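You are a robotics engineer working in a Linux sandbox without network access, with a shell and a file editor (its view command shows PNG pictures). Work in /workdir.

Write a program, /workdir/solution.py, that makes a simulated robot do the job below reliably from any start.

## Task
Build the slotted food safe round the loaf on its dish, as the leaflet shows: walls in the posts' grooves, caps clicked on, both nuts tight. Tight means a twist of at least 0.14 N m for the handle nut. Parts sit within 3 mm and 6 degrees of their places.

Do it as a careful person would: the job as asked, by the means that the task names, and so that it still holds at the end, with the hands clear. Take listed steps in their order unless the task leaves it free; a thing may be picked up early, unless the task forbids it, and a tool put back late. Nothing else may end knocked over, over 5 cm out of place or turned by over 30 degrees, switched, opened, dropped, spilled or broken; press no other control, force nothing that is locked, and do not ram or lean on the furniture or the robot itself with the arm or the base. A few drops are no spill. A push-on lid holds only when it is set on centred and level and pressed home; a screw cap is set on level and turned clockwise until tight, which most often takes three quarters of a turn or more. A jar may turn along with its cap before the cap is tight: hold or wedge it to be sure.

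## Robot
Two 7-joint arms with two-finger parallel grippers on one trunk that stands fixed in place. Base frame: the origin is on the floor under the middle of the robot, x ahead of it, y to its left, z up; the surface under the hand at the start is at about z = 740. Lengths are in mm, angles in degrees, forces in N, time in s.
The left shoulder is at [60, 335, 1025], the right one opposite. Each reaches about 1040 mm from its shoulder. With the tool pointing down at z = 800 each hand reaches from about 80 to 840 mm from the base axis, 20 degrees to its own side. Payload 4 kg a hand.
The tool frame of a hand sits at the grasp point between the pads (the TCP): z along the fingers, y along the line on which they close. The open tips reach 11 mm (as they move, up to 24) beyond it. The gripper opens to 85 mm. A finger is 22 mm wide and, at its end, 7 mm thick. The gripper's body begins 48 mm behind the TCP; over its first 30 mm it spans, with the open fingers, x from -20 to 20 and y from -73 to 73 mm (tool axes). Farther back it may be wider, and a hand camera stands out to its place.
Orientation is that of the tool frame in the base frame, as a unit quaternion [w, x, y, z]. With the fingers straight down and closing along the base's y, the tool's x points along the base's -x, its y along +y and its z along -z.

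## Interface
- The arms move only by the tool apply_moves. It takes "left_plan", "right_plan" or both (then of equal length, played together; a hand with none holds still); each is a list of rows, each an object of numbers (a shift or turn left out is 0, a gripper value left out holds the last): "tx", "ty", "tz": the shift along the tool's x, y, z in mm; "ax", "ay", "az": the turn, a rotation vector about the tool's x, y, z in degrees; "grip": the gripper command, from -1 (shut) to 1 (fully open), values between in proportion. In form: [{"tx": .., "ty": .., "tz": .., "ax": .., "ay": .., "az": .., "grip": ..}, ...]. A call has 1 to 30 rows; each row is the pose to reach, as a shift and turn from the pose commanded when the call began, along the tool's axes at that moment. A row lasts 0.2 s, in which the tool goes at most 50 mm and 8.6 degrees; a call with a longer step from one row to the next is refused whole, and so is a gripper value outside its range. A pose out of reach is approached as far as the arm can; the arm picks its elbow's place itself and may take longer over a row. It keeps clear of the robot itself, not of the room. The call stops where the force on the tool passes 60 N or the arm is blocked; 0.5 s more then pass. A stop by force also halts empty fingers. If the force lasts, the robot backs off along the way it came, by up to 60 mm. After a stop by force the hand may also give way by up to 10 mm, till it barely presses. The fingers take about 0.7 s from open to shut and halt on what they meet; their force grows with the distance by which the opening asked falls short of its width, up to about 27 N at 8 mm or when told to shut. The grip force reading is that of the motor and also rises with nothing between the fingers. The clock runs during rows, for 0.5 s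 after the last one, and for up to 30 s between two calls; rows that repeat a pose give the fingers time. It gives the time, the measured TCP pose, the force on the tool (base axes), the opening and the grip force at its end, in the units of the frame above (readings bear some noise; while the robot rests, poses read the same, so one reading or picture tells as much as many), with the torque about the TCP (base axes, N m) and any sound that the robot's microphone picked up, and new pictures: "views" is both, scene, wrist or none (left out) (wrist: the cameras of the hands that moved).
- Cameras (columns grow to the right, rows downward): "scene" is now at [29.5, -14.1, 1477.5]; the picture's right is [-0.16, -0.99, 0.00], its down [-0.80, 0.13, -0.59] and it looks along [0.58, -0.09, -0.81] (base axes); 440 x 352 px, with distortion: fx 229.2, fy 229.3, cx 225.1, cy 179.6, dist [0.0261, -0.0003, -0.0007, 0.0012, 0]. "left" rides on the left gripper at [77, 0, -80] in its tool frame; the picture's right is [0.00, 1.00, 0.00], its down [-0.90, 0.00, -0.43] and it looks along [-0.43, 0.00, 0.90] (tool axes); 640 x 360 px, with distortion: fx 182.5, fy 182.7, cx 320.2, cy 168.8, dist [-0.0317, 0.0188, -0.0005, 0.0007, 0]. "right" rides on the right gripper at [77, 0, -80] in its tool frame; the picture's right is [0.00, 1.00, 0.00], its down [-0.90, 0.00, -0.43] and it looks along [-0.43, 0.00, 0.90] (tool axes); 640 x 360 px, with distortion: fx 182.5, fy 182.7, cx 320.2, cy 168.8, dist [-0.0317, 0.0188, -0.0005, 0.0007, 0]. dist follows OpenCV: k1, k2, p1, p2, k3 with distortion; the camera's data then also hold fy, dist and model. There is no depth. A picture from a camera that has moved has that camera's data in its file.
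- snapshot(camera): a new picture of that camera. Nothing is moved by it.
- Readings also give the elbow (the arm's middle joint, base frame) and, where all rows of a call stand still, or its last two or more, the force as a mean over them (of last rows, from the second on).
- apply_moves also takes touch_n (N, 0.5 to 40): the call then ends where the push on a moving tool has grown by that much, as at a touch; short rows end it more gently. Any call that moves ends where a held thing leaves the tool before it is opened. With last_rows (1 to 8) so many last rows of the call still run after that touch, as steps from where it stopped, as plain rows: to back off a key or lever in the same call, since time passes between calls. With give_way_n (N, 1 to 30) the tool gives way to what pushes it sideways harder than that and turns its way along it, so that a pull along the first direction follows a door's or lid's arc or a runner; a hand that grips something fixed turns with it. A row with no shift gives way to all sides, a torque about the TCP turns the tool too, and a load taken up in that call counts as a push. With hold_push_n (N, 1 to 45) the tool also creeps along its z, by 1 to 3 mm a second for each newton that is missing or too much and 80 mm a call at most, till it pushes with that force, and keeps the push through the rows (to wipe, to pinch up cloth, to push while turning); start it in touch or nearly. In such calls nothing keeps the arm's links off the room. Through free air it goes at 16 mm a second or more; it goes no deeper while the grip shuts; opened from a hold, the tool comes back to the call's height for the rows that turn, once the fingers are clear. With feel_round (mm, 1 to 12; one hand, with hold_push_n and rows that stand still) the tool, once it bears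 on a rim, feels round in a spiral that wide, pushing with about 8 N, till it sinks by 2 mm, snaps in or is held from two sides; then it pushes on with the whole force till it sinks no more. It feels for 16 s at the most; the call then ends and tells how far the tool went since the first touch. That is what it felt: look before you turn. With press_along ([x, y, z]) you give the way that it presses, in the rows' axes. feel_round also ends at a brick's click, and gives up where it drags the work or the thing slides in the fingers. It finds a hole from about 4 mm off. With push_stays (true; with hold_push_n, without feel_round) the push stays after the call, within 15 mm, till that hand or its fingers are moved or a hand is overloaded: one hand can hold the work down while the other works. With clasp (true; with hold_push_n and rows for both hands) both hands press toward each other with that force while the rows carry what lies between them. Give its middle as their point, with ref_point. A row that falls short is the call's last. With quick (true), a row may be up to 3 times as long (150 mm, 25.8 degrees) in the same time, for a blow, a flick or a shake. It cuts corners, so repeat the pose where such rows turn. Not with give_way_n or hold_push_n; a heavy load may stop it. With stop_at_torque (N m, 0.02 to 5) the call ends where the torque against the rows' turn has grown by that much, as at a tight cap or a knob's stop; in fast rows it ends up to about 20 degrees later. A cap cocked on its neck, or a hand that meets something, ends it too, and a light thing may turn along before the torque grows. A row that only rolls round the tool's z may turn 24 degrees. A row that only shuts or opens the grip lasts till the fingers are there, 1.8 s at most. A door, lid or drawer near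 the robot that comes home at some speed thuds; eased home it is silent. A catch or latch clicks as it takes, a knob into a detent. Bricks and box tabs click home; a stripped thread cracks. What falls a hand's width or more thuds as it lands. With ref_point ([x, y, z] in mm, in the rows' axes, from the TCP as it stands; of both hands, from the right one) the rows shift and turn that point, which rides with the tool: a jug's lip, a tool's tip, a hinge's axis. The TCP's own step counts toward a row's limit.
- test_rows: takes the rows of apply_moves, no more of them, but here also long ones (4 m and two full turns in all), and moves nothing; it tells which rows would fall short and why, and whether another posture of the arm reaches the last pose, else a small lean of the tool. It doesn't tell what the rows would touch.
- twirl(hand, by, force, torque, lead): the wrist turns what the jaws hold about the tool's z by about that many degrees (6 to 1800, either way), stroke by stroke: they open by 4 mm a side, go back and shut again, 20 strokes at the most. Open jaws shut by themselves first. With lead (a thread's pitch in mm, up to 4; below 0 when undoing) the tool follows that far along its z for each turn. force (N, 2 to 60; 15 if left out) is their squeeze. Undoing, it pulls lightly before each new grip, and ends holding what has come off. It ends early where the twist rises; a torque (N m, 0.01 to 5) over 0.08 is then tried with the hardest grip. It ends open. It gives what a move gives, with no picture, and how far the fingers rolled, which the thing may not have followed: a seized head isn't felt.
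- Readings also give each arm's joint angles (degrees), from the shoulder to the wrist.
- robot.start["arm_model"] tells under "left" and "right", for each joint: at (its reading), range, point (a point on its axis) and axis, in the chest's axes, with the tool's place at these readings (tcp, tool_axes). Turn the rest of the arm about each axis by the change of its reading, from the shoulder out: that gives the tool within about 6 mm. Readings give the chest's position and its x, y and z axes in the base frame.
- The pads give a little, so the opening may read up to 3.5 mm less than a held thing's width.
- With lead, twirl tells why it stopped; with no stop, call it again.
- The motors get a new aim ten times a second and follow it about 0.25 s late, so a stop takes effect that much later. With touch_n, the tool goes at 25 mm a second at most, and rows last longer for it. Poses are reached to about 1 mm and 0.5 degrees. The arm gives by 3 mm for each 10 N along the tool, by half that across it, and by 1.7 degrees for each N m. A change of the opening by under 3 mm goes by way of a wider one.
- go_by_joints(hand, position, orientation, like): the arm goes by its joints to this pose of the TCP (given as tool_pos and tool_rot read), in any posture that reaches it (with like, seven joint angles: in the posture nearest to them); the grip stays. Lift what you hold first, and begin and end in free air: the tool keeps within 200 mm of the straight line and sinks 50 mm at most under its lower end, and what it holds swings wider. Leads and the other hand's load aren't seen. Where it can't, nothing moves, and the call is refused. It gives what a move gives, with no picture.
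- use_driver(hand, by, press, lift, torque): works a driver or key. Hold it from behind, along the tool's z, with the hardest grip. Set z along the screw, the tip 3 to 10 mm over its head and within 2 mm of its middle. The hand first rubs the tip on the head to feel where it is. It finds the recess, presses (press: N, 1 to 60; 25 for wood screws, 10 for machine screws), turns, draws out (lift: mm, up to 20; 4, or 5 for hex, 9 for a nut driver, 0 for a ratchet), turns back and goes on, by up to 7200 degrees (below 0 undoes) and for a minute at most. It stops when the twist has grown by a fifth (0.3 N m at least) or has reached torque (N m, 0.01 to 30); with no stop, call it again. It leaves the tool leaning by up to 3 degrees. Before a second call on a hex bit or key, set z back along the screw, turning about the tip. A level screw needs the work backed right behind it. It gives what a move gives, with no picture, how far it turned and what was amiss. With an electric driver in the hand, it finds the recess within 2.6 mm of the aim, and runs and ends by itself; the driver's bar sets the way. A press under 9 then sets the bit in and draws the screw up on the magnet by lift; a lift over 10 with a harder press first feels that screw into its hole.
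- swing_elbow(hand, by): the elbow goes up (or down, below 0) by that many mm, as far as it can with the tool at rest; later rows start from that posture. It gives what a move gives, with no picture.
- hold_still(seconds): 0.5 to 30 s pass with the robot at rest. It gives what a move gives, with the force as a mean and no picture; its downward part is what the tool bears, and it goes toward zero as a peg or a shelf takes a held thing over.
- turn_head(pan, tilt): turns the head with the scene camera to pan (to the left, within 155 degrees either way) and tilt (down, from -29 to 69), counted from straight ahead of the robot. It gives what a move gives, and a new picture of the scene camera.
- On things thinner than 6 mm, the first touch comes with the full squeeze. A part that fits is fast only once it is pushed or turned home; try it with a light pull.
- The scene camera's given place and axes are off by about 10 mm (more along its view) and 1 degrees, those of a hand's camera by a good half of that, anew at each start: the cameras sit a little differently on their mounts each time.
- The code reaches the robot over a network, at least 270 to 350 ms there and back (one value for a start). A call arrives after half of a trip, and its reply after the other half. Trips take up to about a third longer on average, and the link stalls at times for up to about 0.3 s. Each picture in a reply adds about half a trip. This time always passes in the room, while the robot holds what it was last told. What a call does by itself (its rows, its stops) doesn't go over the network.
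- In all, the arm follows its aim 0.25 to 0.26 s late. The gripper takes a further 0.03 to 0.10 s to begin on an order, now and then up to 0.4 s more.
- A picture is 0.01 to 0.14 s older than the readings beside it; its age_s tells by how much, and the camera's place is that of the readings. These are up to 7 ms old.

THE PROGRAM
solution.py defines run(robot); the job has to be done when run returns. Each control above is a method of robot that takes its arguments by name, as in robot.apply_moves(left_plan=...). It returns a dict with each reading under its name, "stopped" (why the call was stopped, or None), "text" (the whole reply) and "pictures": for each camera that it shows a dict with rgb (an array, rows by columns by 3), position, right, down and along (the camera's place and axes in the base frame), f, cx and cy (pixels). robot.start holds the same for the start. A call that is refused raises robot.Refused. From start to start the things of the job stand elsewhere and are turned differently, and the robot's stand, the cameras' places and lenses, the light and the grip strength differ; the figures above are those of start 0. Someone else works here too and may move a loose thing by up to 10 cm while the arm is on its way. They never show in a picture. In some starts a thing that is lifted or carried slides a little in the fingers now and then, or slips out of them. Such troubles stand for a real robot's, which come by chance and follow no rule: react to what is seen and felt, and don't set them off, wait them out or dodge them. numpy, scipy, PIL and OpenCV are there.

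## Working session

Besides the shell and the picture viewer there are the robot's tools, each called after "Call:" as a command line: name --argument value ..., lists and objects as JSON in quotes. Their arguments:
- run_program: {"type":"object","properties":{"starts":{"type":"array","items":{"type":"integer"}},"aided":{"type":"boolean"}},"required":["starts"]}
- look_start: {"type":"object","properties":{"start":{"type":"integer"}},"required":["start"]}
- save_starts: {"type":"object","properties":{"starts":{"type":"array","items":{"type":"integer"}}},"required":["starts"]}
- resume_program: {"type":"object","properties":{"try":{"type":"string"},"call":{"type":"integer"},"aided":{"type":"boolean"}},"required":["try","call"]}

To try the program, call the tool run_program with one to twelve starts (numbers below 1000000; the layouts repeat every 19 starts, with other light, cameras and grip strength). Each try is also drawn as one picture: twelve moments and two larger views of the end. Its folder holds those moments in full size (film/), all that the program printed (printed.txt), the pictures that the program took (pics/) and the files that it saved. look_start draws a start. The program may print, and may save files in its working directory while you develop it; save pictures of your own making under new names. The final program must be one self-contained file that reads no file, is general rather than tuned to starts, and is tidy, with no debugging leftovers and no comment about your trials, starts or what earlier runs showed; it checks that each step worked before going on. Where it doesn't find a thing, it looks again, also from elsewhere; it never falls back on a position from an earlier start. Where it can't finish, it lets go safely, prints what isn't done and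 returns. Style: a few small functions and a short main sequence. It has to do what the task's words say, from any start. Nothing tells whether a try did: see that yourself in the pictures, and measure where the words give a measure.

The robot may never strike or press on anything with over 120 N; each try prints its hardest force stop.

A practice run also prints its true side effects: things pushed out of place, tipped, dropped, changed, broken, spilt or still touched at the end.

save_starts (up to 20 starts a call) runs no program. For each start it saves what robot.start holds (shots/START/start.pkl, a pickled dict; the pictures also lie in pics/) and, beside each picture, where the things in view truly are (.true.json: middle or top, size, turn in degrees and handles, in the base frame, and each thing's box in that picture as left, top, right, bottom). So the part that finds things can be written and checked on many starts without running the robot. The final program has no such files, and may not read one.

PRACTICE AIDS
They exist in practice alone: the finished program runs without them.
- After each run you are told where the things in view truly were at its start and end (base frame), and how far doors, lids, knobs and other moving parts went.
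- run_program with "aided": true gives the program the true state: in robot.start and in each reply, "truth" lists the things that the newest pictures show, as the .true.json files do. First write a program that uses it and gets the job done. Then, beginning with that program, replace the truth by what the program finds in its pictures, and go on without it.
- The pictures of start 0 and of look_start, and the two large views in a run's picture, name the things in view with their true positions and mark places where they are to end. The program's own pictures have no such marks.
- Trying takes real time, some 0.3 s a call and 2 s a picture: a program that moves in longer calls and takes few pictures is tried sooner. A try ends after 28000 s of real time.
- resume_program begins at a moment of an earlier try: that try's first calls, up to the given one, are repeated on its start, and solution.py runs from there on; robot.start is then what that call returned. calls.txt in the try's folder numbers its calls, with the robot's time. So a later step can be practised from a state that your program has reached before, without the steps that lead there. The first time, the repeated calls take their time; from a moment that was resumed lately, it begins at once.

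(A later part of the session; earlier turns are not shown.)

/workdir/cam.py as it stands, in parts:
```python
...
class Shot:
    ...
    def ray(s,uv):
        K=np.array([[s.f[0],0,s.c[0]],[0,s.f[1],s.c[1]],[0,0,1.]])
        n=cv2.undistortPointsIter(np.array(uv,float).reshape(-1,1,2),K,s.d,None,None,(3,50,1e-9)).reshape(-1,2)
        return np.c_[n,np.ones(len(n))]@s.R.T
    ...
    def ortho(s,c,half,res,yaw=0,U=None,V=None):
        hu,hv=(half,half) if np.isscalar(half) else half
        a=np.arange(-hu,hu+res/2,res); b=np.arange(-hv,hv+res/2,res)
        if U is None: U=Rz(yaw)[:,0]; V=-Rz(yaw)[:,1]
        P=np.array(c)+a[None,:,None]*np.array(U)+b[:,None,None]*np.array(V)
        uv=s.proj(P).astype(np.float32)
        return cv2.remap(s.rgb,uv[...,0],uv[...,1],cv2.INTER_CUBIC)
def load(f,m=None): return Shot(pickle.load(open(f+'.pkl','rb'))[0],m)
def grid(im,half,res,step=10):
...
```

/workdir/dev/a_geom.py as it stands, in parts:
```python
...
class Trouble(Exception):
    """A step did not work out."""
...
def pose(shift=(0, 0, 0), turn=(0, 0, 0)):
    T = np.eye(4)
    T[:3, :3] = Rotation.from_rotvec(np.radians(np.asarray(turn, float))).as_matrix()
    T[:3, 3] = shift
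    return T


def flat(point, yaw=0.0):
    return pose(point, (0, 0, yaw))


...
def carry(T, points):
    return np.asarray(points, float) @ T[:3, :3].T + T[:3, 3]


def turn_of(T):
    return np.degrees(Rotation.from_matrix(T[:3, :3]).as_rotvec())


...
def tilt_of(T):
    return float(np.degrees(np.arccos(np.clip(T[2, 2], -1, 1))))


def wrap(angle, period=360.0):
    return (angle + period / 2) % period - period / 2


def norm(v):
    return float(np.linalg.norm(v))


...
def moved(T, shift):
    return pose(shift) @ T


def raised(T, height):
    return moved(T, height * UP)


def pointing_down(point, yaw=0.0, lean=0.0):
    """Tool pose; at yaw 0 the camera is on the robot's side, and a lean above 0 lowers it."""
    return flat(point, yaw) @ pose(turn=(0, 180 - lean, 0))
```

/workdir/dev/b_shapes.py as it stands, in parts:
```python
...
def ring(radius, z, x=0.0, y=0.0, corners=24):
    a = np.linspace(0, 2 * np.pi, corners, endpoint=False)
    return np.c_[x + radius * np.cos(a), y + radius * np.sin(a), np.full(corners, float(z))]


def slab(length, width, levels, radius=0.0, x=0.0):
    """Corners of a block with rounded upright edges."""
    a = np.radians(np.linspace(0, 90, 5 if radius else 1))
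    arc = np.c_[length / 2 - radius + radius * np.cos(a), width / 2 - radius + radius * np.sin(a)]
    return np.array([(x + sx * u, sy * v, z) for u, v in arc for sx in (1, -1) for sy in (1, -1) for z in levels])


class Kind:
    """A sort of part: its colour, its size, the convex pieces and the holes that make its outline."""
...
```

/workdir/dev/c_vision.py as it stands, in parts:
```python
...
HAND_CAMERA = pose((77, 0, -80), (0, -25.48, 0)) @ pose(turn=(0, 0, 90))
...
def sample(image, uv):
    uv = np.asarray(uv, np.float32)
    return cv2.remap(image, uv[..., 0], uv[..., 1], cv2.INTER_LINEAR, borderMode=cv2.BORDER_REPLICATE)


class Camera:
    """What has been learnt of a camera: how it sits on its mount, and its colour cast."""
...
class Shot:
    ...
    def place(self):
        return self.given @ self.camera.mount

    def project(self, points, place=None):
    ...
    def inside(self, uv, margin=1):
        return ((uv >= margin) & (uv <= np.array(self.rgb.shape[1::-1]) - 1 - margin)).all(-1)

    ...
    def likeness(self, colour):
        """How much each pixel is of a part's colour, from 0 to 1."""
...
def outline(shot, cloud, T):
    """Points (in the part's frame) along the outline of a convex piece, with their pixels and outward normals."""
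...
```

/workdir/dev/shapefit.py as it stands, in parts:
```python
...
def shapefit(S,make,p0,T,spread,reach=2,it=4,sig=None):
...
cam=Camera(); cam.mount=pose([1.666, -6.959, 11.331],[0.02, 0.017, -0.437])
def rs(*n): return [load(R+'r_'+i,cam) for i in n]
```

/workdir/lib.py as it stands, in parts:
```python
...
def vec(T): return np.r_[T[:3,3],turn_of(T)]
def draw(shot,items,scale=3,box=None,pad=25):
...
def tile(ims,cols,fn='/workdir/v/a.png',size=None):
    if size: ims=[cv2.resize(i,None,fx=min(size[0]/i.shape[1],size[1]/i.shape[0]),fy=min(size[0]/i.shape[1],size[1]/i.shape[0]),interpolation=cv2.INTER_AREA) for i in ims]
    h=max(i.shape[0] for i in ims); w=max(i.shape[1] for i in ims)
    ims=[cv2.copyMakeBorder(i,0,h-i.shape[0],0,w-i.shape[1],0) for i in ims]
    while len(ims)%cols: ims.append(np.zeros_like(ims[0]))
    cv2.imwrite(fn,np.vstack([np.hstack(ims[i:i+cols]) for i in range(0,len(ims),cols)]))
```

```bash
cd /workdir; cat > dev/t5.py <<'E'
from shapefit import *
import cam as C
cl=Camera(); ml=np.array([-3.3,-0.62,6.47,0.6,-0.23,-0.6]); cl.mount=pose(ml[:3],ml[3:])
mr=np.array([1.5,-7.32,11.38,-0.14,-0.04,-0.44]); cam.mount=pose(mr[:3],mr[3:])
def ls(*n): return [load(R+'l_'+i,cl) for i in n]
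ims=[]
print('cap'); S=ls('cap0','cap1','handle1','handle2','handle3','handle0')
mk=lambda p: Kind('c','green',(0,0,0),0,[np.r_[ring(p[0],0),ring(p[0],p[1]),ring(p[2],p[3])]])
K,T=shapefit(S,mk,[8.5,12.5,4.5,16],flat((561,49,750)),(5,5,0,0,0,0)); ims.append(draw(S[1],[(K,T)],8,'auto',10))
print('nut'); S=ls('nut0','nut1')
mk=lambda p: Kind('c','yellow',(0,0,0),0,[np.r_[ring(p[0],0),ring(p[0],p[1])]],[ring(p[2],p[1])])
T,sh=fit(S,mk([10.5,14,3]),flat((684,178,740)),(10,10,0,0,0,0),(20,12,8,4,2)); print(vec(T),sh)
K,T=shapefit(S,mk,[10.5,14,3],T,(5,5,0,0,0,0),reach=3); ims.append(draw(S[1],[(K,T)],8,'auto',10))
S=rs('nut0','post1','post3','post2'); T,sh=fit(S,K,flat((214,-83,750)),(10,10,10,0,0,0),(20,12,8,4,2)); print(vec(T),sh)
print('handle'); S=ls('handle1','handle2','handle3','handle0','cap1')
def mk(p):
    a,b,w,t,r,hx,hr,bz,br,bl=p
    feet=[slab(b-a,w,(0,t),r,x=sg*(a+b)/2) for sg in (1,-1)]
    bar=np.vstack([carry(pose((sg*bl,0,bz),(0,90,0)),ring(br,0)) for sg in (1,-1)])
    return Kind('c','green',(0,0,0),0,feet+[bar],[ring(hr,t,sg*hx) for sg in (1,-1)])
K,T=shapefit(S,mk,[23,73,20,4,4,62,3.5,46,6,20],flat((493,150,750),-65),(5,5,0,0,0,3),reach=3,sig=[.3]*9+[100]); ims.append(draw(S[1],[(K,T)],4,'auto',10))
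Th=T
print('wall'); S=ls('wall0','wall1','wall2','wall3')
def mk(p):
    l,t,h,c=p
    return Kind('c','white',(0,0,0),0,[np.r_[slab(l,t,(c,h-c)),slab(l-2*c,t,(0,h))]])
for x in (269,314,359,404):
    T,sh=fit(S,mk([137,3,84,2]),flat((x,220,750),-90),(5,5,0,4,0,3),(4,3,2)); 
    K,T=shapefit(S,mk,[137,3,84,2],T,(5,5,0,4,0,3),reach=2); print(tilt_of(T), carry(T,[0,0,84]))
ims.append(draw(S[1],[(K,T)],3,'auto',10))
LL=lambda n: C.load(R+'l_'+n,ml); LR=lambda n: C.load(R+'r_'+n,mr)
ims.append(C.grid(LL('handle2').ortho(Th[:3,3]+[0,0,30],(80,35),.2,U=Th[:3,0],V=[0,0,-1]),(80,35),.2))
Tr=flat((487.6,-354.5,750),-87)
ims.append(C.grid(LR('roof3').ortho(Tr[:3,3]+[0,0,10],(80,25),.2,U=Tr[:3,0],V=[0,0,-1]),(80,25),.2))
ims.append(C.grid(LR('roof0').ortho(Tr[:3,3]+[0,0,16],(80,25),.2,yaw=-87),(80,25),.2))
ims.append(C.grid(LR('roof1').ortho(Tr[:3,3]+[0,0,16],(80,25),.2,yaw=-87),(80,25),.2))
tile(ims,2,size=(800,330))
E
cd dev; python3 t5.py
```

```text
cap
[ 8.36 12.8   4.82 16.11] [561.6  48.8 750.    0.    0.    0. ] share 0.81 mad 0.172
nut
[678.58 173.98 740.     0.     0.     0.  ] 0.535483870967742
[10.3 12.1  3. ] [679.15 173.82 740.     0.     0.     0.  ] share 0.68 mad 0.403
[214.3  -87.61 742.88   0.     0.     0.  ] 0.3978494623655914
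handle
[22.94 72.74 19.84  5.98  3.87 61.83  3.55 44.96  5.71 20.  ] [493.52 149.61 750.     0.     0.   -64.95] share 0.73 mad 0.244
wall
[137.06   3.22  83.35   2.53] [267.48 219.47 749.99  -1.91   1.92 -89.93] share 0.47 mad 0.124
2.436576359949068 [271.06 219.47 833.91]
[137.75   2.77  84.44   4.04] [312.59 219.39 749.99  -1.96   1.96 -89.69] share 0.58 mad 0.198
2.4986508535065504 [316.26 219.39 833.92]
[137.07   2.89  84.23   2.89] [357.51 219.72 750.    -1.84   1.84 -89.94] share 0.59 mad 0.173
2.3417653713160353 [360.95 219.72 833.93]
[137.64   2.63  84.1    3.23] [402.34 219.62 750.01  -2.     2.   -89.93] share 0.52 mad 0.095
2.551315418406452 [406.08 219.62 833.93]
```

View /workdir/v/a.png

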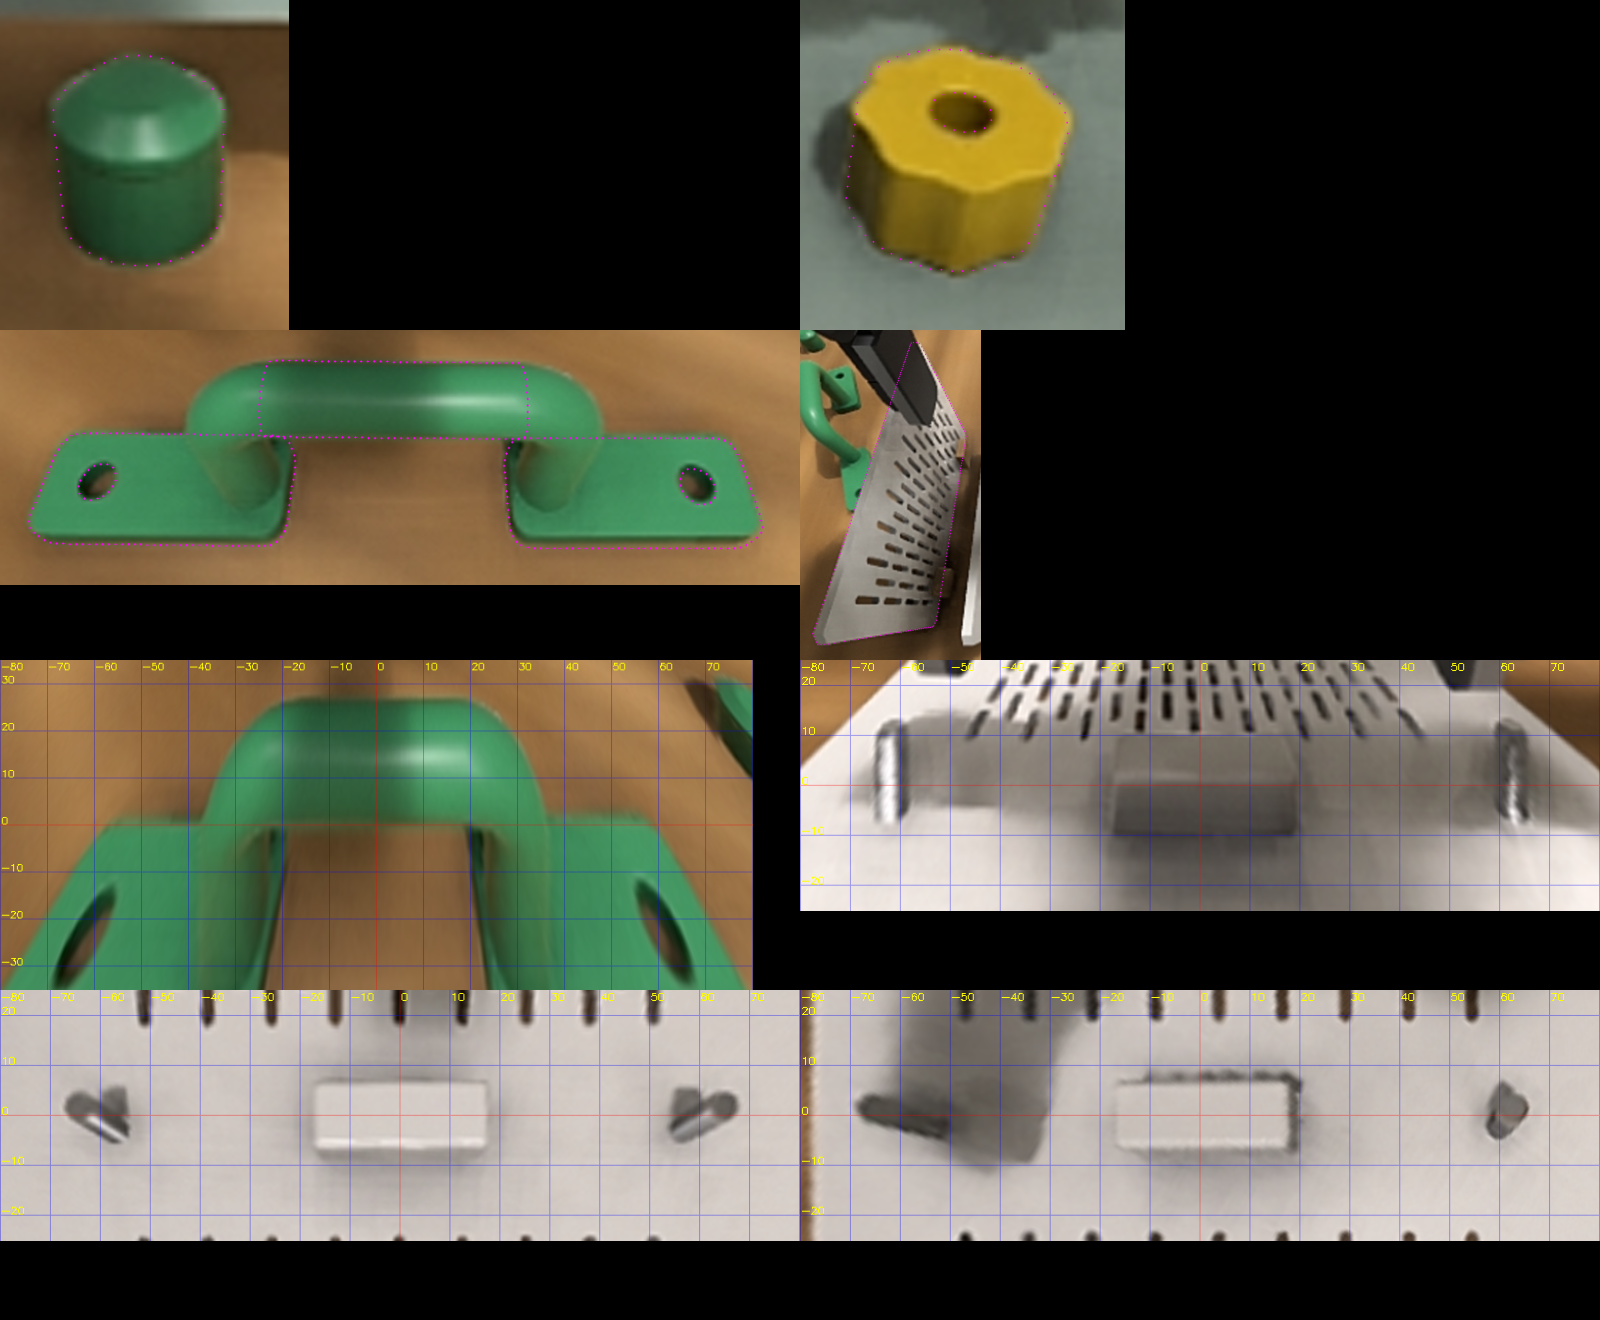

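```bash
cd /workdir; cat > dev/t6.py <<'E'
from shapefit import *
import cam as C
mr=np.array([1.5,-7.32,11.38,-0.14,-0.04,-0.44]); cam.mount=pose(mr[:3],mr[3:])
LR=lambda n: C.load(R+'r_'+n,mr)
ims=[]
for g in (1,0,-1):
    T=rs(f'grip{g}')[0].tool
    ims.append(C.grid(LR(f'grip{g}').ortho(carry(T,[13,0,-20]),(85,55),.3,U=T[:3,1],V=T[:3,2]),(85,55),.3))
for n in ('base8','leaf0','leaf1'): ims.append(C.grid(LR(n).ortho([700,-80,740],(240,120),.85,yaw=-90),(240,120),.85,20))
tile(ims,3)
# leaflet plane from two views
a,b=LR('leaf0'),LR('leaf3')
sift=cv2.SIFT_create(); up=lambda s:cv2.resize(cv2.cvtColor(s.rgb,7),None,fx=2,fy=2,interpolation=cv2.INTER_CUBIC)
P=[]
for n1,n2 in (('leaf0','leaf1'),('leaf2','leaf3'),('leaf0','leaf2')):
    a,b=LR(n1),LR(n2)
    (k1,d1),(k2,d2)=sift.detectAndCompute(up(a),None),sift.detectAndCompute(up(b),None)
    for m,m2 in cv2.BFMatcher().knnMatch(d1,d2,2):
        if m.distance<.7*m2.distance:
            r1=a.ray((np.array(k1[m.queryIdx].pt)+.5)/2-.5)[0]; r2=b.ray((np.array(k2[m.trainIdx].pt)+.5)/2-.5)[0]
            t,res,_,_=np.linalg.lstsq(np.c_[r1,-r2],b.p-a.p,rcond=None)
            if len(res) and res[0]<1 and 50<t[0]<500: P.append(a.p+r1*t[0])
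P=np.array(P); r=least_squares(lambda x:P[:,0]-x[0]-x[1]*(P[:,1]+80)-x[2]*(P[:,2]-740),[660,0,.5],loss='cauchy'); print(len(P),r.x,np.degrees(np.arctan(r.x[1:])),P.min(0),P.max(0))
x0,a,b=r.x; U=np.array([-a,-1,0]);U/=np.linalg.norm(U); V=np.array([b,0,1.]); V-=U*(U@V); V/=np.linalg.norm(V)
d=pickle.load(open('/workdir/shots/18/start.pkl','rb'))
c=np.array([x0,-80,740])+V*120
tile([C.grid(s.ortho(c,(220,160),.7,U=U,V=-V),(220,160),.7,20) for s in (LR('leaf1'),C.Shot(d['pictures']['scene']))],2,'/workdir/v/b.png')
E
cd dev; python3 t6.py; cd ..; python3 - <<'E'
import cv2,numpy as np
a,b=cv2.imread('v/a.png'),cv2.imread('v/b.png'); b=cv2.copyMakeBorder(b,0,0,0,a.shape[1]-b.shape[1],0); cv2.imwrite('v/a.png',np.vstack([a,b]))
E
```

```text
697 [655.12  -0.07   0.58] [-3.88 29.93] [ 624.24 -283.73  743.2 ] [791.49 176.57 981.79]
```

View /workdir/v/a.png

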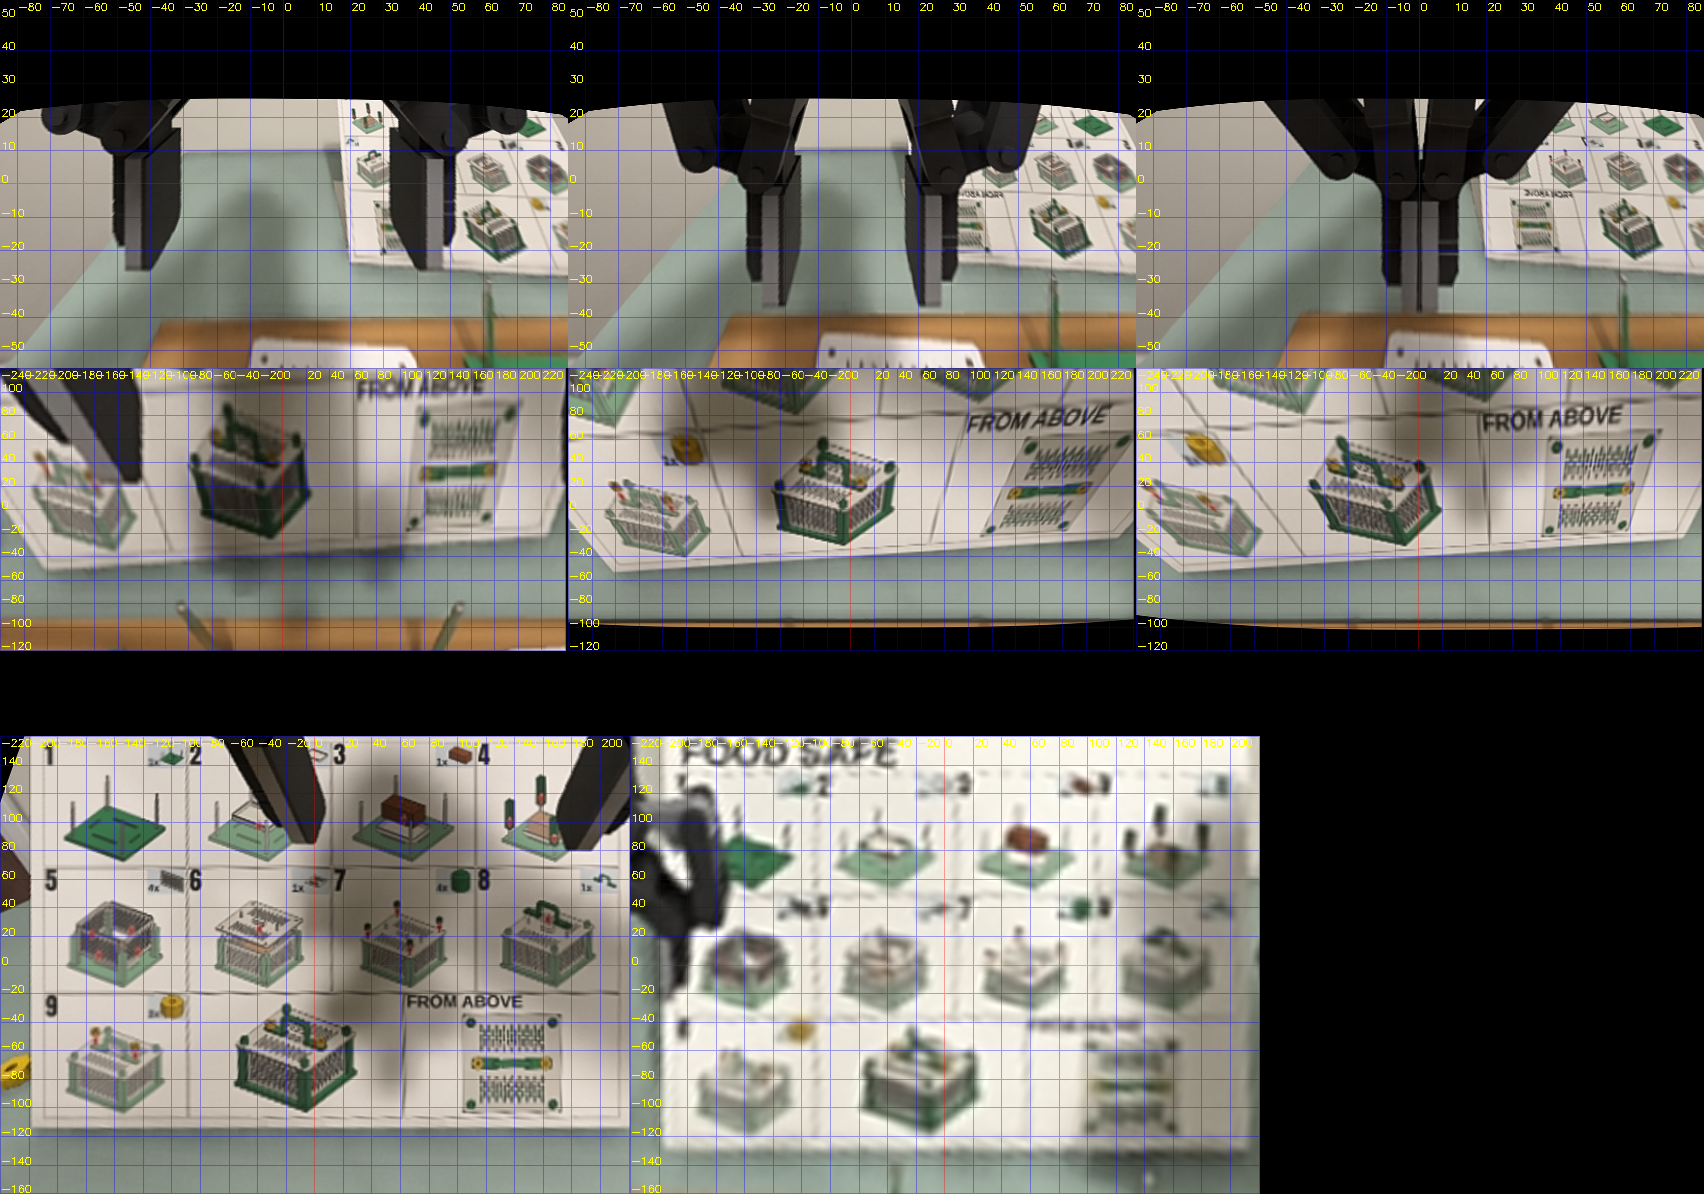

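```bash
cd /workdir; cat > dev/b_shapes.py <<'E'

# ---------------------------------------------------------------- the parts (origin in the middle of the underside)

def ring(radius, z, x=0.0, y=0.0, corners=24):
    a = np.linspace(0, 2 * np.pi, corners, endpoint=False)
    return np.c_[x + radius * np.cos(a), y + radius * np.sin(a), np.full(corners, float(z))]


def slab(length, width, levels, radius=0.0, x=0.0):
    """Corners of a block with rounded upright edges."""
    a = np.radians(np.linspace(0, 90, 5 if radius else 1))
    arc = np.c_[length / 2 - radius + radius * np.cos(a), width / 2 - radius + radius * np.sin(a)]
    return np.array([(x + sx * u, sy * v, z) for u, v in arc for sx in (1, -1) for sy in (1, -1) for z in levels])


def block(low, high, step):
    """Points on the faces of a box."""
    axes = [np.linspace(a, b, max(2, int(np.ceil((b - a) / step)) + 1)) for a, b in zip(low, high)]
    points = np.stack(np.meshgrid(*axes, indexing='ij'), -1).reshape(-1, 3)
    return points[(np.isclose(points, low) | np.isclose(points, high)).any(1)]


class Kind:
    """A sort of part: its colour, its size, the turn after which it looks the same, and the convex pieces
    and the holes that make its outline."""

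    def __init__(self, name, colour, size, period, pieces, holes=()):
        self.name, self.colour, self.size, self.period = name, colour, np.array(size, float), period
        self.pieces, self.holes = pieces, list(holes)


class Part:
    def __init__(self, kind, at):
        self.kind, self.at, self.fitted = kind, at, False

    def distance(self, points):
        """How far each point is from the part's box; below 0 inside it."""
        half = self.kind.size / 2
        over = np.abs(carry(inv(self.at), points) - half * UP) - half
        return np.linalg.norm(np.maximum(over, 0), axis=-1) + np.minimum(over.max(-1), 0)


TABLE, BOARD = 740.0, 750.0
PITCH, PLATE, ROD_TOP, STUD, STUD_TOP = 75.0, 12.0, 110.0, 62.0, 22.0
CORNERS = [(PITCH, PITCH), (-PITCH, PITCH), (-PITCH, -PITCH), (PITCH, -PITCH)]

PADS = Kind('pads', 'dark', (22, 98, 37.5), 180,
            [np.r_[slab(22, 6.5, (-26.1, 8.3)), slab(15.8, 6.5, (11.4,))] + (0, y, 0) for y in (-45.95, 45.95)])
BASE = Kind('base', 'green', (180, 180, PLATE), 180,
            [np.r_[slab(172, 172, (0,)), slab(178.5, 178.5, (3.5, 10.3)), slab(177, 177, (11.2,))]])
ROD = Kind('rod', None, (6, 6, ROD_TOP), 0, [])
LEAFLET = Kind('leaflet', 'white', (6, 420, 297), 360, [slab(1, 420, (0, 297))])
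DISH = Kind('dish', 'white', (116, 84, 16), 180,
            [np.r_[slab(109, 77, (0,), 8), slab(116, 84, (14, 15), 9.5), slab(113, 81, (16.3,), 8)]])
LOAF = Kind('loaf', 'brown', (96, 52, 40), 180,
            [np.r_[slab(96, 52, (1,), 4), slab(94, 50.5, (36,), 5), slab(90, 46.5, (39,), 5)]])
POST = Kind('post', 'green', (20, 20, 85), 360, [slab(20, 20, (0, 85), 1.5)])
WALL = Kind('wall', 'white', (137, 3, 84), 180, [np.r_[slab(137, 3, (3, 81)), slab(131, 3, (0, 84))]])
ROOF = Kind('roof', 'white', (180, 180, 4), 180, [slab(179.8, 179.8, (0, 4), 8)], [ring(3.85, 4, x, y) for x, y in CORNERS])
CAP = Kind('cap', 'green', (17, 17, 16), 0, [np.r_[ring(8, 0), ring(8.5, 10.5), ring(8.5, 12.8), ring(4.8, 16)]])
HANDLE = Kind('handle', 'green', (146, 20, 52), 180,
              [slab(50, 20, (0, 6), 4, x) for x in (-48, 48)]
              + [np.vstack([carry(pose((x, 0, 45), (0, 90, 0)), ring(5.8, 0)) for x in (-20, 20)])],
              [ring(3.6, 6, x) for x in (-STUD, STUD)])
NUT = Kind('nut', 'yellow', (21, 21, 12), 45, [np.r_[ring(10.9, 0, corners=8), ring(10.9, 12, corners=8)]], [ring(3, 12)])

E
cat > dev/e_arm.py <<'E'

# ---------------------------------------------------------------- the arms

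WRIST, FAR, NEAR = 309.0, 715.0, 275.0


def tip(opening):
    """How far the fingertips reach beyond the TCP."""
    return float(np.sqrt(57.2 ** 2 - (min(opening, 85) / 2 - 4.8) ** 2) - 32.4)


def hand_points(opening):
    """Points on the hand's skin, in the tool frame."""
    w, e = opening / 2, tip(opening)
    finger = np.r_[block((-11, w, e - 38), (11, w + 7, e), 8), block((-8, w + 7, e - 40), (8, w + 13, e - 10), 8),
                   block((-13, w, e - 62), (13, w + 33, e - 40), 12)]
    return np.r_[finger, finger * (1, -1, 1), block((-20, -73, -80), (20, 73, -52), 15),
                 block((-40, -45, -150), (40, 45, -70), 20), block((50, -25, -110), (105, 25, -62), 13)]


def line(a, b, step=45.0, twist=0.0):
    """Poses from a to b, one a row. twist is the turn about the upright on the way, which may pass half a turn."""
    spun = flat((0, 0, 0), twist) @ a
    rest = turn_of(inv(spun) @ b)
    rows = int(max(1, np.ceil(norm(b[:3, 3] - a[:3, 3]) / step), np.ceil((abs(twist) + norm(rest)) / 8)))
    poses = [flat((0, 0, 0), twist * f) @ a @ pose(turn=rest * f) for f in np.arange(1, rows + 1) / rows]
    for i, T in enumerate(poses):
        T[:3, 3] = a[:3, 3] + (b - a)[:3, 3] * (i + 1) / rows
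    return poses


class Arm:
    def __init__(self, cell, side):
        start = cell.robot.start
        self.cell, self.side, self.sign = cell, side, 1 if side == 'left' else -1
        self.shoulder = np.add(start['chest position'], start['arm_model'][side]['point'][1])
        self.camera = Camera()
        self.bias = np.zeros(3)
        self.held = None

    def read(self, name):
        return np.array(self.cell.state[f'{self.side}_{name}'], float)

    @property
    def tool(self):
        T = pose(self.read('tool_pos') + self.bias)
        T[:3, :3] = Rotation.from_quat(np.roll(self.read('tool_rot'), -1)).as_matrix()
        return T

    def stretch(self, T):
        """From the shoulder to the wrist."""
        return carry(T, -WRIST * UP) - self.shoulder

    def twist(self, T):
        """The tool's yaw, counted so that it runs without a jump over the range of the last joint,
        and how far it is from the middle of that range."""
        x, y, _ = self.stretch(T)
        middle = np.degrees(np.arctan2(y, x)) + 140 * self.sign
        off = wrap(np.degrees(np.arctan2(-T[0, 1], T[1, 1])) - middle)
        return middle + off, abs(off)

    def strain(self, T):
        """0 for an easy pose, 1 at the limit of what the arm can do."""
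        span = norm(self.stretch(T))
        return max(0.0, (span - FAR) / 80 + 1, (NEAR - span) / 60 + 1, (self.twist(T)[1] - 132) / 40 + 1)

    def within_reach(self, T):
        """The pose, shifted level toward or away from the shoulder as far as needed."""
        v = self.stretch(T)
        low, high = np.sqrt(np.maximum(np.square([NEAR, FAR]) - v[2] ** 2, 0))
        return moved(T, np.r_[v[:2] * (np.clip(norm(v[:2]), low, high) / norm(v[:2]) - 1), 0])

    def rows(self, steps, opening=None, **options):
        """One call, with its rows given as steps in the tool frame. Tells whether it was stopped."""
        plan = [dict(zip(('tx', 'ty', 'tz', 'ax', 'ay', 'az'), map(float, np.r_[T[:3, 3], turn_of(T)]))) for T in steps]
        if opening is not None:
            plan = [dict(row, grip=float(np.clip(opening / 42.6 - 1, -1, 1))) for row in plan]
        self.cell.state = self.cell.robot.apply_moves(**{f'{self.side}_plan': plan}, **options)
        return bool(self.cell.state['stopped'])

    def follow(self, poses, opening=None, **options):
        """Goes through poses of the base frame. Tells whether it was stopped."""
        while poses:
            here = inv(self.tool)
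            steps = list(itertools.takewhile(lambda T: norm(turn_of(T)) < 165, (here @ T for T in poses[:30])))
            lead = line(np.eye(4), steps[0], 49)[:-1]
            steps = (lead + steps)[:30]
            poses = poses[len(steps) - len(lead):]
            if self.rows(steps, opening, **options):
                return True
        return False

    def look(self):
        shot = Shot(self.cell.robot.snapshot(camera=self.side)['pictures'][self.side], self.camera)
        self.cell.shots.append(shot)
        return shot

    def skin(self, opening=None):
        """Points on the hand and on what it holds, in the tool frame."""
        points = hand_points(float(self.read('opening')) if opening is None else opening)
        if self.held:
            half = self.held.kind.size / 2
            points = np.r_[points, carry(self.held.in_hand, block(half * (-1, -1, 0), half * (1, 1, 2), 12))]
        return points

    def route(self, goal):
        """Up, across and down to the goal, as low as leaves room all the way across."""
        start, skin, best = self.tool, self.skin(), None
        twist = self.twist(goal)[0] - self.twist(start)[0]
        for height in max(start[2, 3], goal[2, 3]) + np.arange(0, 300, 25):
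            a, b = (raised(T, height - T[2, 3]) for T in (start, goal))
            a, b = (T if np.allclose(T, end) else self.within_reach(T) for T, end in ((a, start), (b, goal)))
            across = [self.within_reach(T) for T in line(a, b, 40, twist)[:-1]] + [b]
            ends = min(self.cell.room([T], skin) for T in (start, goal))
            room = min(self.cell.room([a] + across, skin), self.cell.room(line(start, a, 15) + line(b, goal, 15), skin) + 30 - ends)
            if best is None or room > best[0] + 1:
                best = room, [start, a] + across + [goal]
            if room >= 25:
                break
        return [T for a, b in zip(best[1], best[1][1:]) if not np.allclose(a, b) for T in line(a, b)]

    def travel(self, goal, opening=None):
        other = self.cell.other(self)
        if self.sign * (other.tool[1, 3] - goal[1, 3]) > -330:
            other.park()
        if self.follow(self.route(goal) + [goal], opening) or norm((self.tool - goal)[:3, 3]) > 15:
            raise Trouble(f'the {self.side} hand did not get through: {self.cell.state["stopped"]}')

    def park(self):
        goal = pointing_down((330, 600 * self.sign, 1030), 100 * self.sign)
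        if gap(self.tool, goal) > 30:
            self.follow(self.route(goal))

E
cat > dev/f_cell.py <<'E'

# ---------------------------------------------------------------- the work place

class Cell:
    def __init__(self, robot):
        self.robot, self.state = robot, robot.start
        self.arms = [Arm(self, 'right'), Arm(self, 'left')]
        self.parts, self.shots, self.base = [], [], None

    def other(self, arm):
        return self.arms[arm is self.arms[0]]

    def room(self, poses, points, but=()):
        """The least distance from points riding on these poses to anything that stands about."""
        cloud = np.concatenate([carry(T, points) for T in poses])
        held = [arm.held for arm in self.arms]
        return min([200.0] + [part.distance(cloud).min() for part in self.parts if part not in but and part not in held])

    def survey(self, arm, centre):
        """Pictures of the arm's half of the table, from high and low and from opposite sides."""
        shots = []
        for x, y, z, yaw in ((-200, 330, 1130, 30), (-200, 110, 1130, 15), (-80, 20, 1020, 15), (-10, 10, 1010, 100),
                             (100, 130, 1130, 180), (100, 380, 1130, 180)):
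            T = pointing_down((centre[0] + x, centre[1] + y * arm.sign, z), yaw * arm.sign) @ pose(-HAND_CAMERA[:3, 3])
            arm.travel(arm.within_reach(T), 85)
            shots.append(arm.look())
        return shots

E
cat >> dev/c_vision.py <<'E'

# ---------------------------------------------------------------- maps of the table

class Chart:
    """A level grid over the table, onto which pictures are laid."""

    def __init__(self, centre, half, step):
        self.step = step
        self.xy = np.stack(np.meshgrid(*[c + np.arange(-h, h + step / 2, step) for c, h in zip(centre[:2], half)], indexing='ij'), -1)

    def lay(self, shot, image, z):
        """The picture's values at height z, and where the picture shows that place."""
        uv = shot.project(np.dstack([self.xy, np.full(self.xy.shape[:2], z)]))
        return sample(image, uv), shot.inside(uv)

    def point(self, index):
        return self.xy[0, 0] + self.step * np.asarray(index, float)


def rough_base(shots):
    """The middle of the one large green square."""
    chart = Chart((550, 0), (400, 600), 4)
    layers = [chart.lay(shot, shot.likeness('green'), BOARD + PLATE) for shot in shots]
    green = sum(like * seen for like, seen in layers) / np.maximum(sum(seen for _, seen in layers), 1)
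    filled = cv2.blur(green.astype(np.float32), (45, 45))
    if filled.max() < 0.35:
        raise Trouble('the base is not in view')
    return chart.point(np.unravel_index(filled.argmax(), filled.shape))

E
cat > dev/z_survey.py <<'E'
import pickle
def run(robot):
    cell = Cell(robot)
    pics=[]
    snap=robot.snapshot
    class Rb:
        def __getattr__(s,n): return getattr(robot,n)
        def snapshot(s,camera):
            r=snap(camera=camera); pics.append((camera,r['pictures'][camera],{k:v for k,v in cell.state.items() if k!='pictures'})); 
            print(camera,cell.state['time_s'],cell.state[camera+'_tool_pos'],cell.state[camera+'_joint angles']); return r
    cell.robot=Rb()
    c=rough_base([Shot(p,Camera()) for p in robot.start['pictures'].values()]); print(c)
    for arm in cell.arms: cell.survey(arm,c)
    pickle.dump((c,pics),open('survey.pkl','wb'))
E
python3 - <<'E'
from lib import *
import os,json
for s in sorted(map(int,os.listdir('shots'))):
    d=pickle.load(open(f'shots/{s}/start.pkl','rb'))
    p=[t for t in json.load(open(f'shots/{s}/pics/000_scene.true.json'))['things'] if t['name']=='corner post'][0]['centre']
    print(s,rough_base([Shot(q,Camera()) for q in d['pictures'].values()])-[p[0]+186,p[1]-100],end=' ')
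E
cat dev/[a-h]_*.py dev/z_survey.py > solution.py
```

```text
0 [-1. -2.] 1 [-1.  2.] 2 [-7.  6.] 3 [-1. -2.] 4 [5. 0.] 5 [-9.  2.] 6 [-3. -2.] 7 [-3. -2.] 8 [-7.  0.] 9 [-3.  6.] 10 [-5.  2.] 11 [-1. -2.] 12 [-3. -4.] 13 [-5.  6.] 14 [-1. -2.] 15 [-9. -2.] 16 [7. 2.] 17 [-5.  4.] 18 [1. 4.] 20 [-1. -2.] 23 [5. 0.] 26 [1. 2.] 29 [-9.  6.] 32 [-1.  6.] 39 [7. 2.] 42 [-7.  0.] 45 [-3. -2.] 48 [-5. 14.] 51 [ -1. -10.] 
```

Call:
run_program --starts '[0,4]'

```text
start 0: the program ran to its end; ended at 44 s after 25 calls; force stops 0; side effects: none; picture: runs/007_start0/film.png
truly, at the start (base frame, mm): cake dish middle [427.0, -325.0, 758.0], turned 8.0 degrees; carrot cake loaf middle [422.0, -490.0, 770.0], turned -82.0 degrees; corner post middle [437.0, -70.0, 792.0], turned -90.0 degrees; corner post middle [437.0, -128.0, 792.0], turned -180.0 degrees; corner post middle [437.0, -186.0, 792.0], turned 90.0 degrees; corner post middle [437.0, -244.0, 792.0], turned 0.0 degrees; slotted wall middle [419.0, 170.0, 792.0], turned -90.0 degrees; slotted wall middle [464.0, 170.0, 792.0], turned -90.0 degrees; slotted wall middle [509.0, 170.0, 792.0], turned -90.0 degrees; slotted wall middle [554.0, 170.0, 792.0], turned -90.0 degrees; slotted roof middle [637.0, -405.0, 761.0], turned -87.0 degrees; bow handle middle [626.0, 277.0, 773.0], turned 49.0 degrees; rod cap middle [596.0, -39.0, 758.0], turned 55.0 degrees; rod cap middle [482.0, 57.0, 758.0], turned 16.0 degrees; rod cap middle [591.0, 174.0, 758.0], turned 60.0 degrees; rod cap middle [710.0, -36.0, 758.0], turned 142.0 degrees
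truly, at the end (base frame, mm): cake dish middle [427.0, -325.0, 758.0], turned 8.0 degrees; carrot cake loaf middle [422.0, -490.0, 770.0], turned -82.0 degrees; corner post middle [437.0, -70.0, 792.0], turned -90.0 degrees; corner post middle [437.0, -128.0, 792.0], turned -180.0 degrees; corner post middle [437.0, -186.0, 792.0], turned 90.0 degrees; corner post middle [437.0, -244.0, 792.0], turned 0.0 degrees; slotted wall middle [419.0, 170.0, 792.0], turned -90.0 degrees; slotted wall middle [464.0, 170.0, 792.0], turned -90.0 degrees; slotted wall middle [509.0, 170.0, 792.0], turned -90.0 degrees; slotted wall middle [554.0, 170.0, 792.0], turned -90.0 degrees; slotted roof middle [637.0, -405.0, 761.0], turned -87.0 degrees; bow handle middle [626.0, 277.0, 773.0], turned 49.0 degrees; rod cap middle [596.0, -39.0, 758.0], turned 55.0 degrees; rod cap middle [482.0, 57.0, 758.0], turned 16.0 degrees; rod cap middle [591.0, 174.0, 758.0], turned 60.0 degrees; rod cap middle [710.0, -36.0, 758.0], turned 142.0 degrees
[ 622. -172.]
right 2.7 [487.1, -540.0, 1049.8] [-63.5, 43.9, -79.6, 74.4, 42.9, 94.3, 141.6]
right 5.6 [497.6, -301.4, 1049.1] [-38.7, 38.8, -80.0, 82.5, 38.5, 89.8, 126.2]
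right 12.0 [614.8, -212.0, 939.7] [-15.6, 55.8, -67.9, 67.4, 50.2, 85.8, 121.5]
right 15.8 [599.6, -258.4, 931.0] [-17.4, 46.5, -50.5, 74.3, 35.5, 75.0, 47.4]
right 20.1 [645.1, -302.4, 1049.4] [-9.5, 44.1, -33.9, 45.9, 22.9, 95.2, -14.0]
right 23.3 [642.7, -552.6, 1049.4] [-28.9, 50.8, -32.0, 31.1, 24.5, 101.4, 12.6]
left 27.1 [490.4, 198.8, 1050.5] [-5.8, 23.4, -34.5, 80.4, 13.3, 80.4, 121.1]
left 30.2 [494.9, -42.8, 1052.1] [26.3, 41.7, -35.5, 50.6, 22.5, 92.9, 112.2]
left 32.6 [578.3, -102.4, 939.5] [33.3, 61.3, -30.8, 29.1, 26.9, 92.9, 117.5]
left 36.5 [599.4, -84.3, 930.7] [33.7, 62.0, -18.9, 26.7, 16.7, 92.9, 37.4]
left 40.5 [591.6, -7.5, 1048.8] [29.7, 49.8, -10.4, 29.4, 8.0, 100.8, -34.6]
left 43.5 [645.9, 207.1, 1051.3] [8.2, 43.1, -10.1, 42.4, 6.9, 94.8, -14.9]

start 4: the program ran to its end; ended at 40 s after 24 calls; force stops 0; side effects: none; picture: runs/007_start4/film.png
truly, at the start (base frame, mm): cake dish middle [288.0, -183.0, 758.0], turned -175.0 degrees; carrot cake loaf middle [266.0, -334.0, 770.0], turned -10.0 degrees; corner post middle [287.0, 80.0, 792.0], turned -90.0 degrees; corner post middle [287.0, 22.0, 792.0], turned -180.0 degrees; corner post middle [287.0, -36.0, 792.0], turned 90.0 degrees; corner post middle [287.0, -94.0, 792.0], turned 0.0 degrees; slotted wall middle [269.0, 320.0, 792.0], turned -90.0 degrees; slotted wall middle [314.0, 320.0, 792.0], turned -90.0 degrees; slotted wall middle [359.0, 320.0, 792.0], turned -90.0 degrees; slotted wall middle [404.0, 320.0, 792.0], turned -90.0 degrees; slotted roof middle [487.0, -255.0, 761.0], turned -87.0 degrees; bow handle middle [596.0, 452.0, 772.0], turned 28.0 degrees; rod cap middle [486.0, 162.0, 758.0], turned 115.0 degrees; rod cap middle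 [440.0, 304.0, 758.0], turned -49.0 degrees; rod cap middle [442.0, 151.0, 758.0], turned 20.0 degrees; rod cap middle [345.0, 13.0, 758.0], turned -127.0 degrees
truly, at the end (base frame, mm): cake dish middle [288.0, -183.0, 758.0], turned -175.0 degrees; carrot cake loaf middle [266.0, -334.0, 770.0], turned -10.0 degrees; corner post middle [287.0, 80.0, 792.0], turned -90.0 degrees; corner post middle [287.0, 22.0, 792.0], turned -180.0 degrees; corner post middle [287.0, -36.0, 792.0], turned 90.0 degrees; corner post middle [287.0, -94.0, 792.0], turned 0.0 degrees; slotted wall middle [269.0, 320.0, 792.0], turned -90.0 degrees; slotted wall middle [314.0, 320.0, 792.0], turned -90.0 degrees; slotted wall middle [359.0, 320.0, 792.0], turned -90.0 degrees; slotted wall middle [404.0, 320.0, 792.0], turned -90.0 degrees; slotted roof middle [487.0, -255.0, 761.0], turned -87.0 degrees; bow handle middle [596.0, 452.0, 772.0], turned 28.0 degrees; rod cap middle [486.0, 162.0, 758.0], turned 115.0 degrees; rod cap middle [440.0, 304.0, 758.0], turned -49.0 degrees; rod cap middle [442.0, 151.0, 758.0], turned 20.0 degrees; rod cap middle [345.0, 13.0, 758.0], turned -127.0 degrees
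[478. -20.]
right 2.6 [345.0, -388.2, 1049.0] [-37.9, -1.1, -25.4, 107.1, -0.4, 73.7, 162.7]
right 5.7 [351.1, -150.7, 1052.3] [-12.0, 9.4, -50.1, 98.7, 7.3, 75.2, 125.0]
right 8.5 [473.2, -57.9, 939.2] [8.2, 37.1, -42.5, 84.9, 25.9, 68.1, 110.5]
right 12.5 [454.8, -107.0, 929.5] [14.4, 28.0, -21.8, 94.7, 11.5, 59.6, 40.4]
right 16.8 [501.0, -149.9, 1050.5] [18.8, 23.6, -5.1, 75.8, 2.1, 80.9, -23.7]
right 19.9 [500.5, -399.4, 1050.6] [-8.0, 18.8, 1.6, 82.7, -0.5, 78.2, 9.4]
left 22.4 [344.6, 348.7, 1050.5] [-84.7, 19.5, -100.7, 106.5, 19.5, 78.0, 129.2]
left 25.4 [352.2, 109.7, 1049.4] [-16.0, 21.8, -73.0, 95.3, 21.5, 78.5, 104.6]
left 28.4 [473.0, 19.3, 939.8] [7.2, 45.7, -57.9, 79.5, 38.6, 75.8, 98.7]
left 32.3 [453.9, 66.1, 929.2] [10.3, 33.9, -37.2, 90.0, 21.9, 63.8, 27.4]
left 36.6 [501.5, 110.5, 1050.6] [14.3, 27.2, -20.2, 71.9, 9.1, 82.5, -33.4]
left 39.8 [500.0, 360.0, 1050.2] [-15.6, 19.4, -16.4, 82.9, 5.4, 78.3, -1.1]
```

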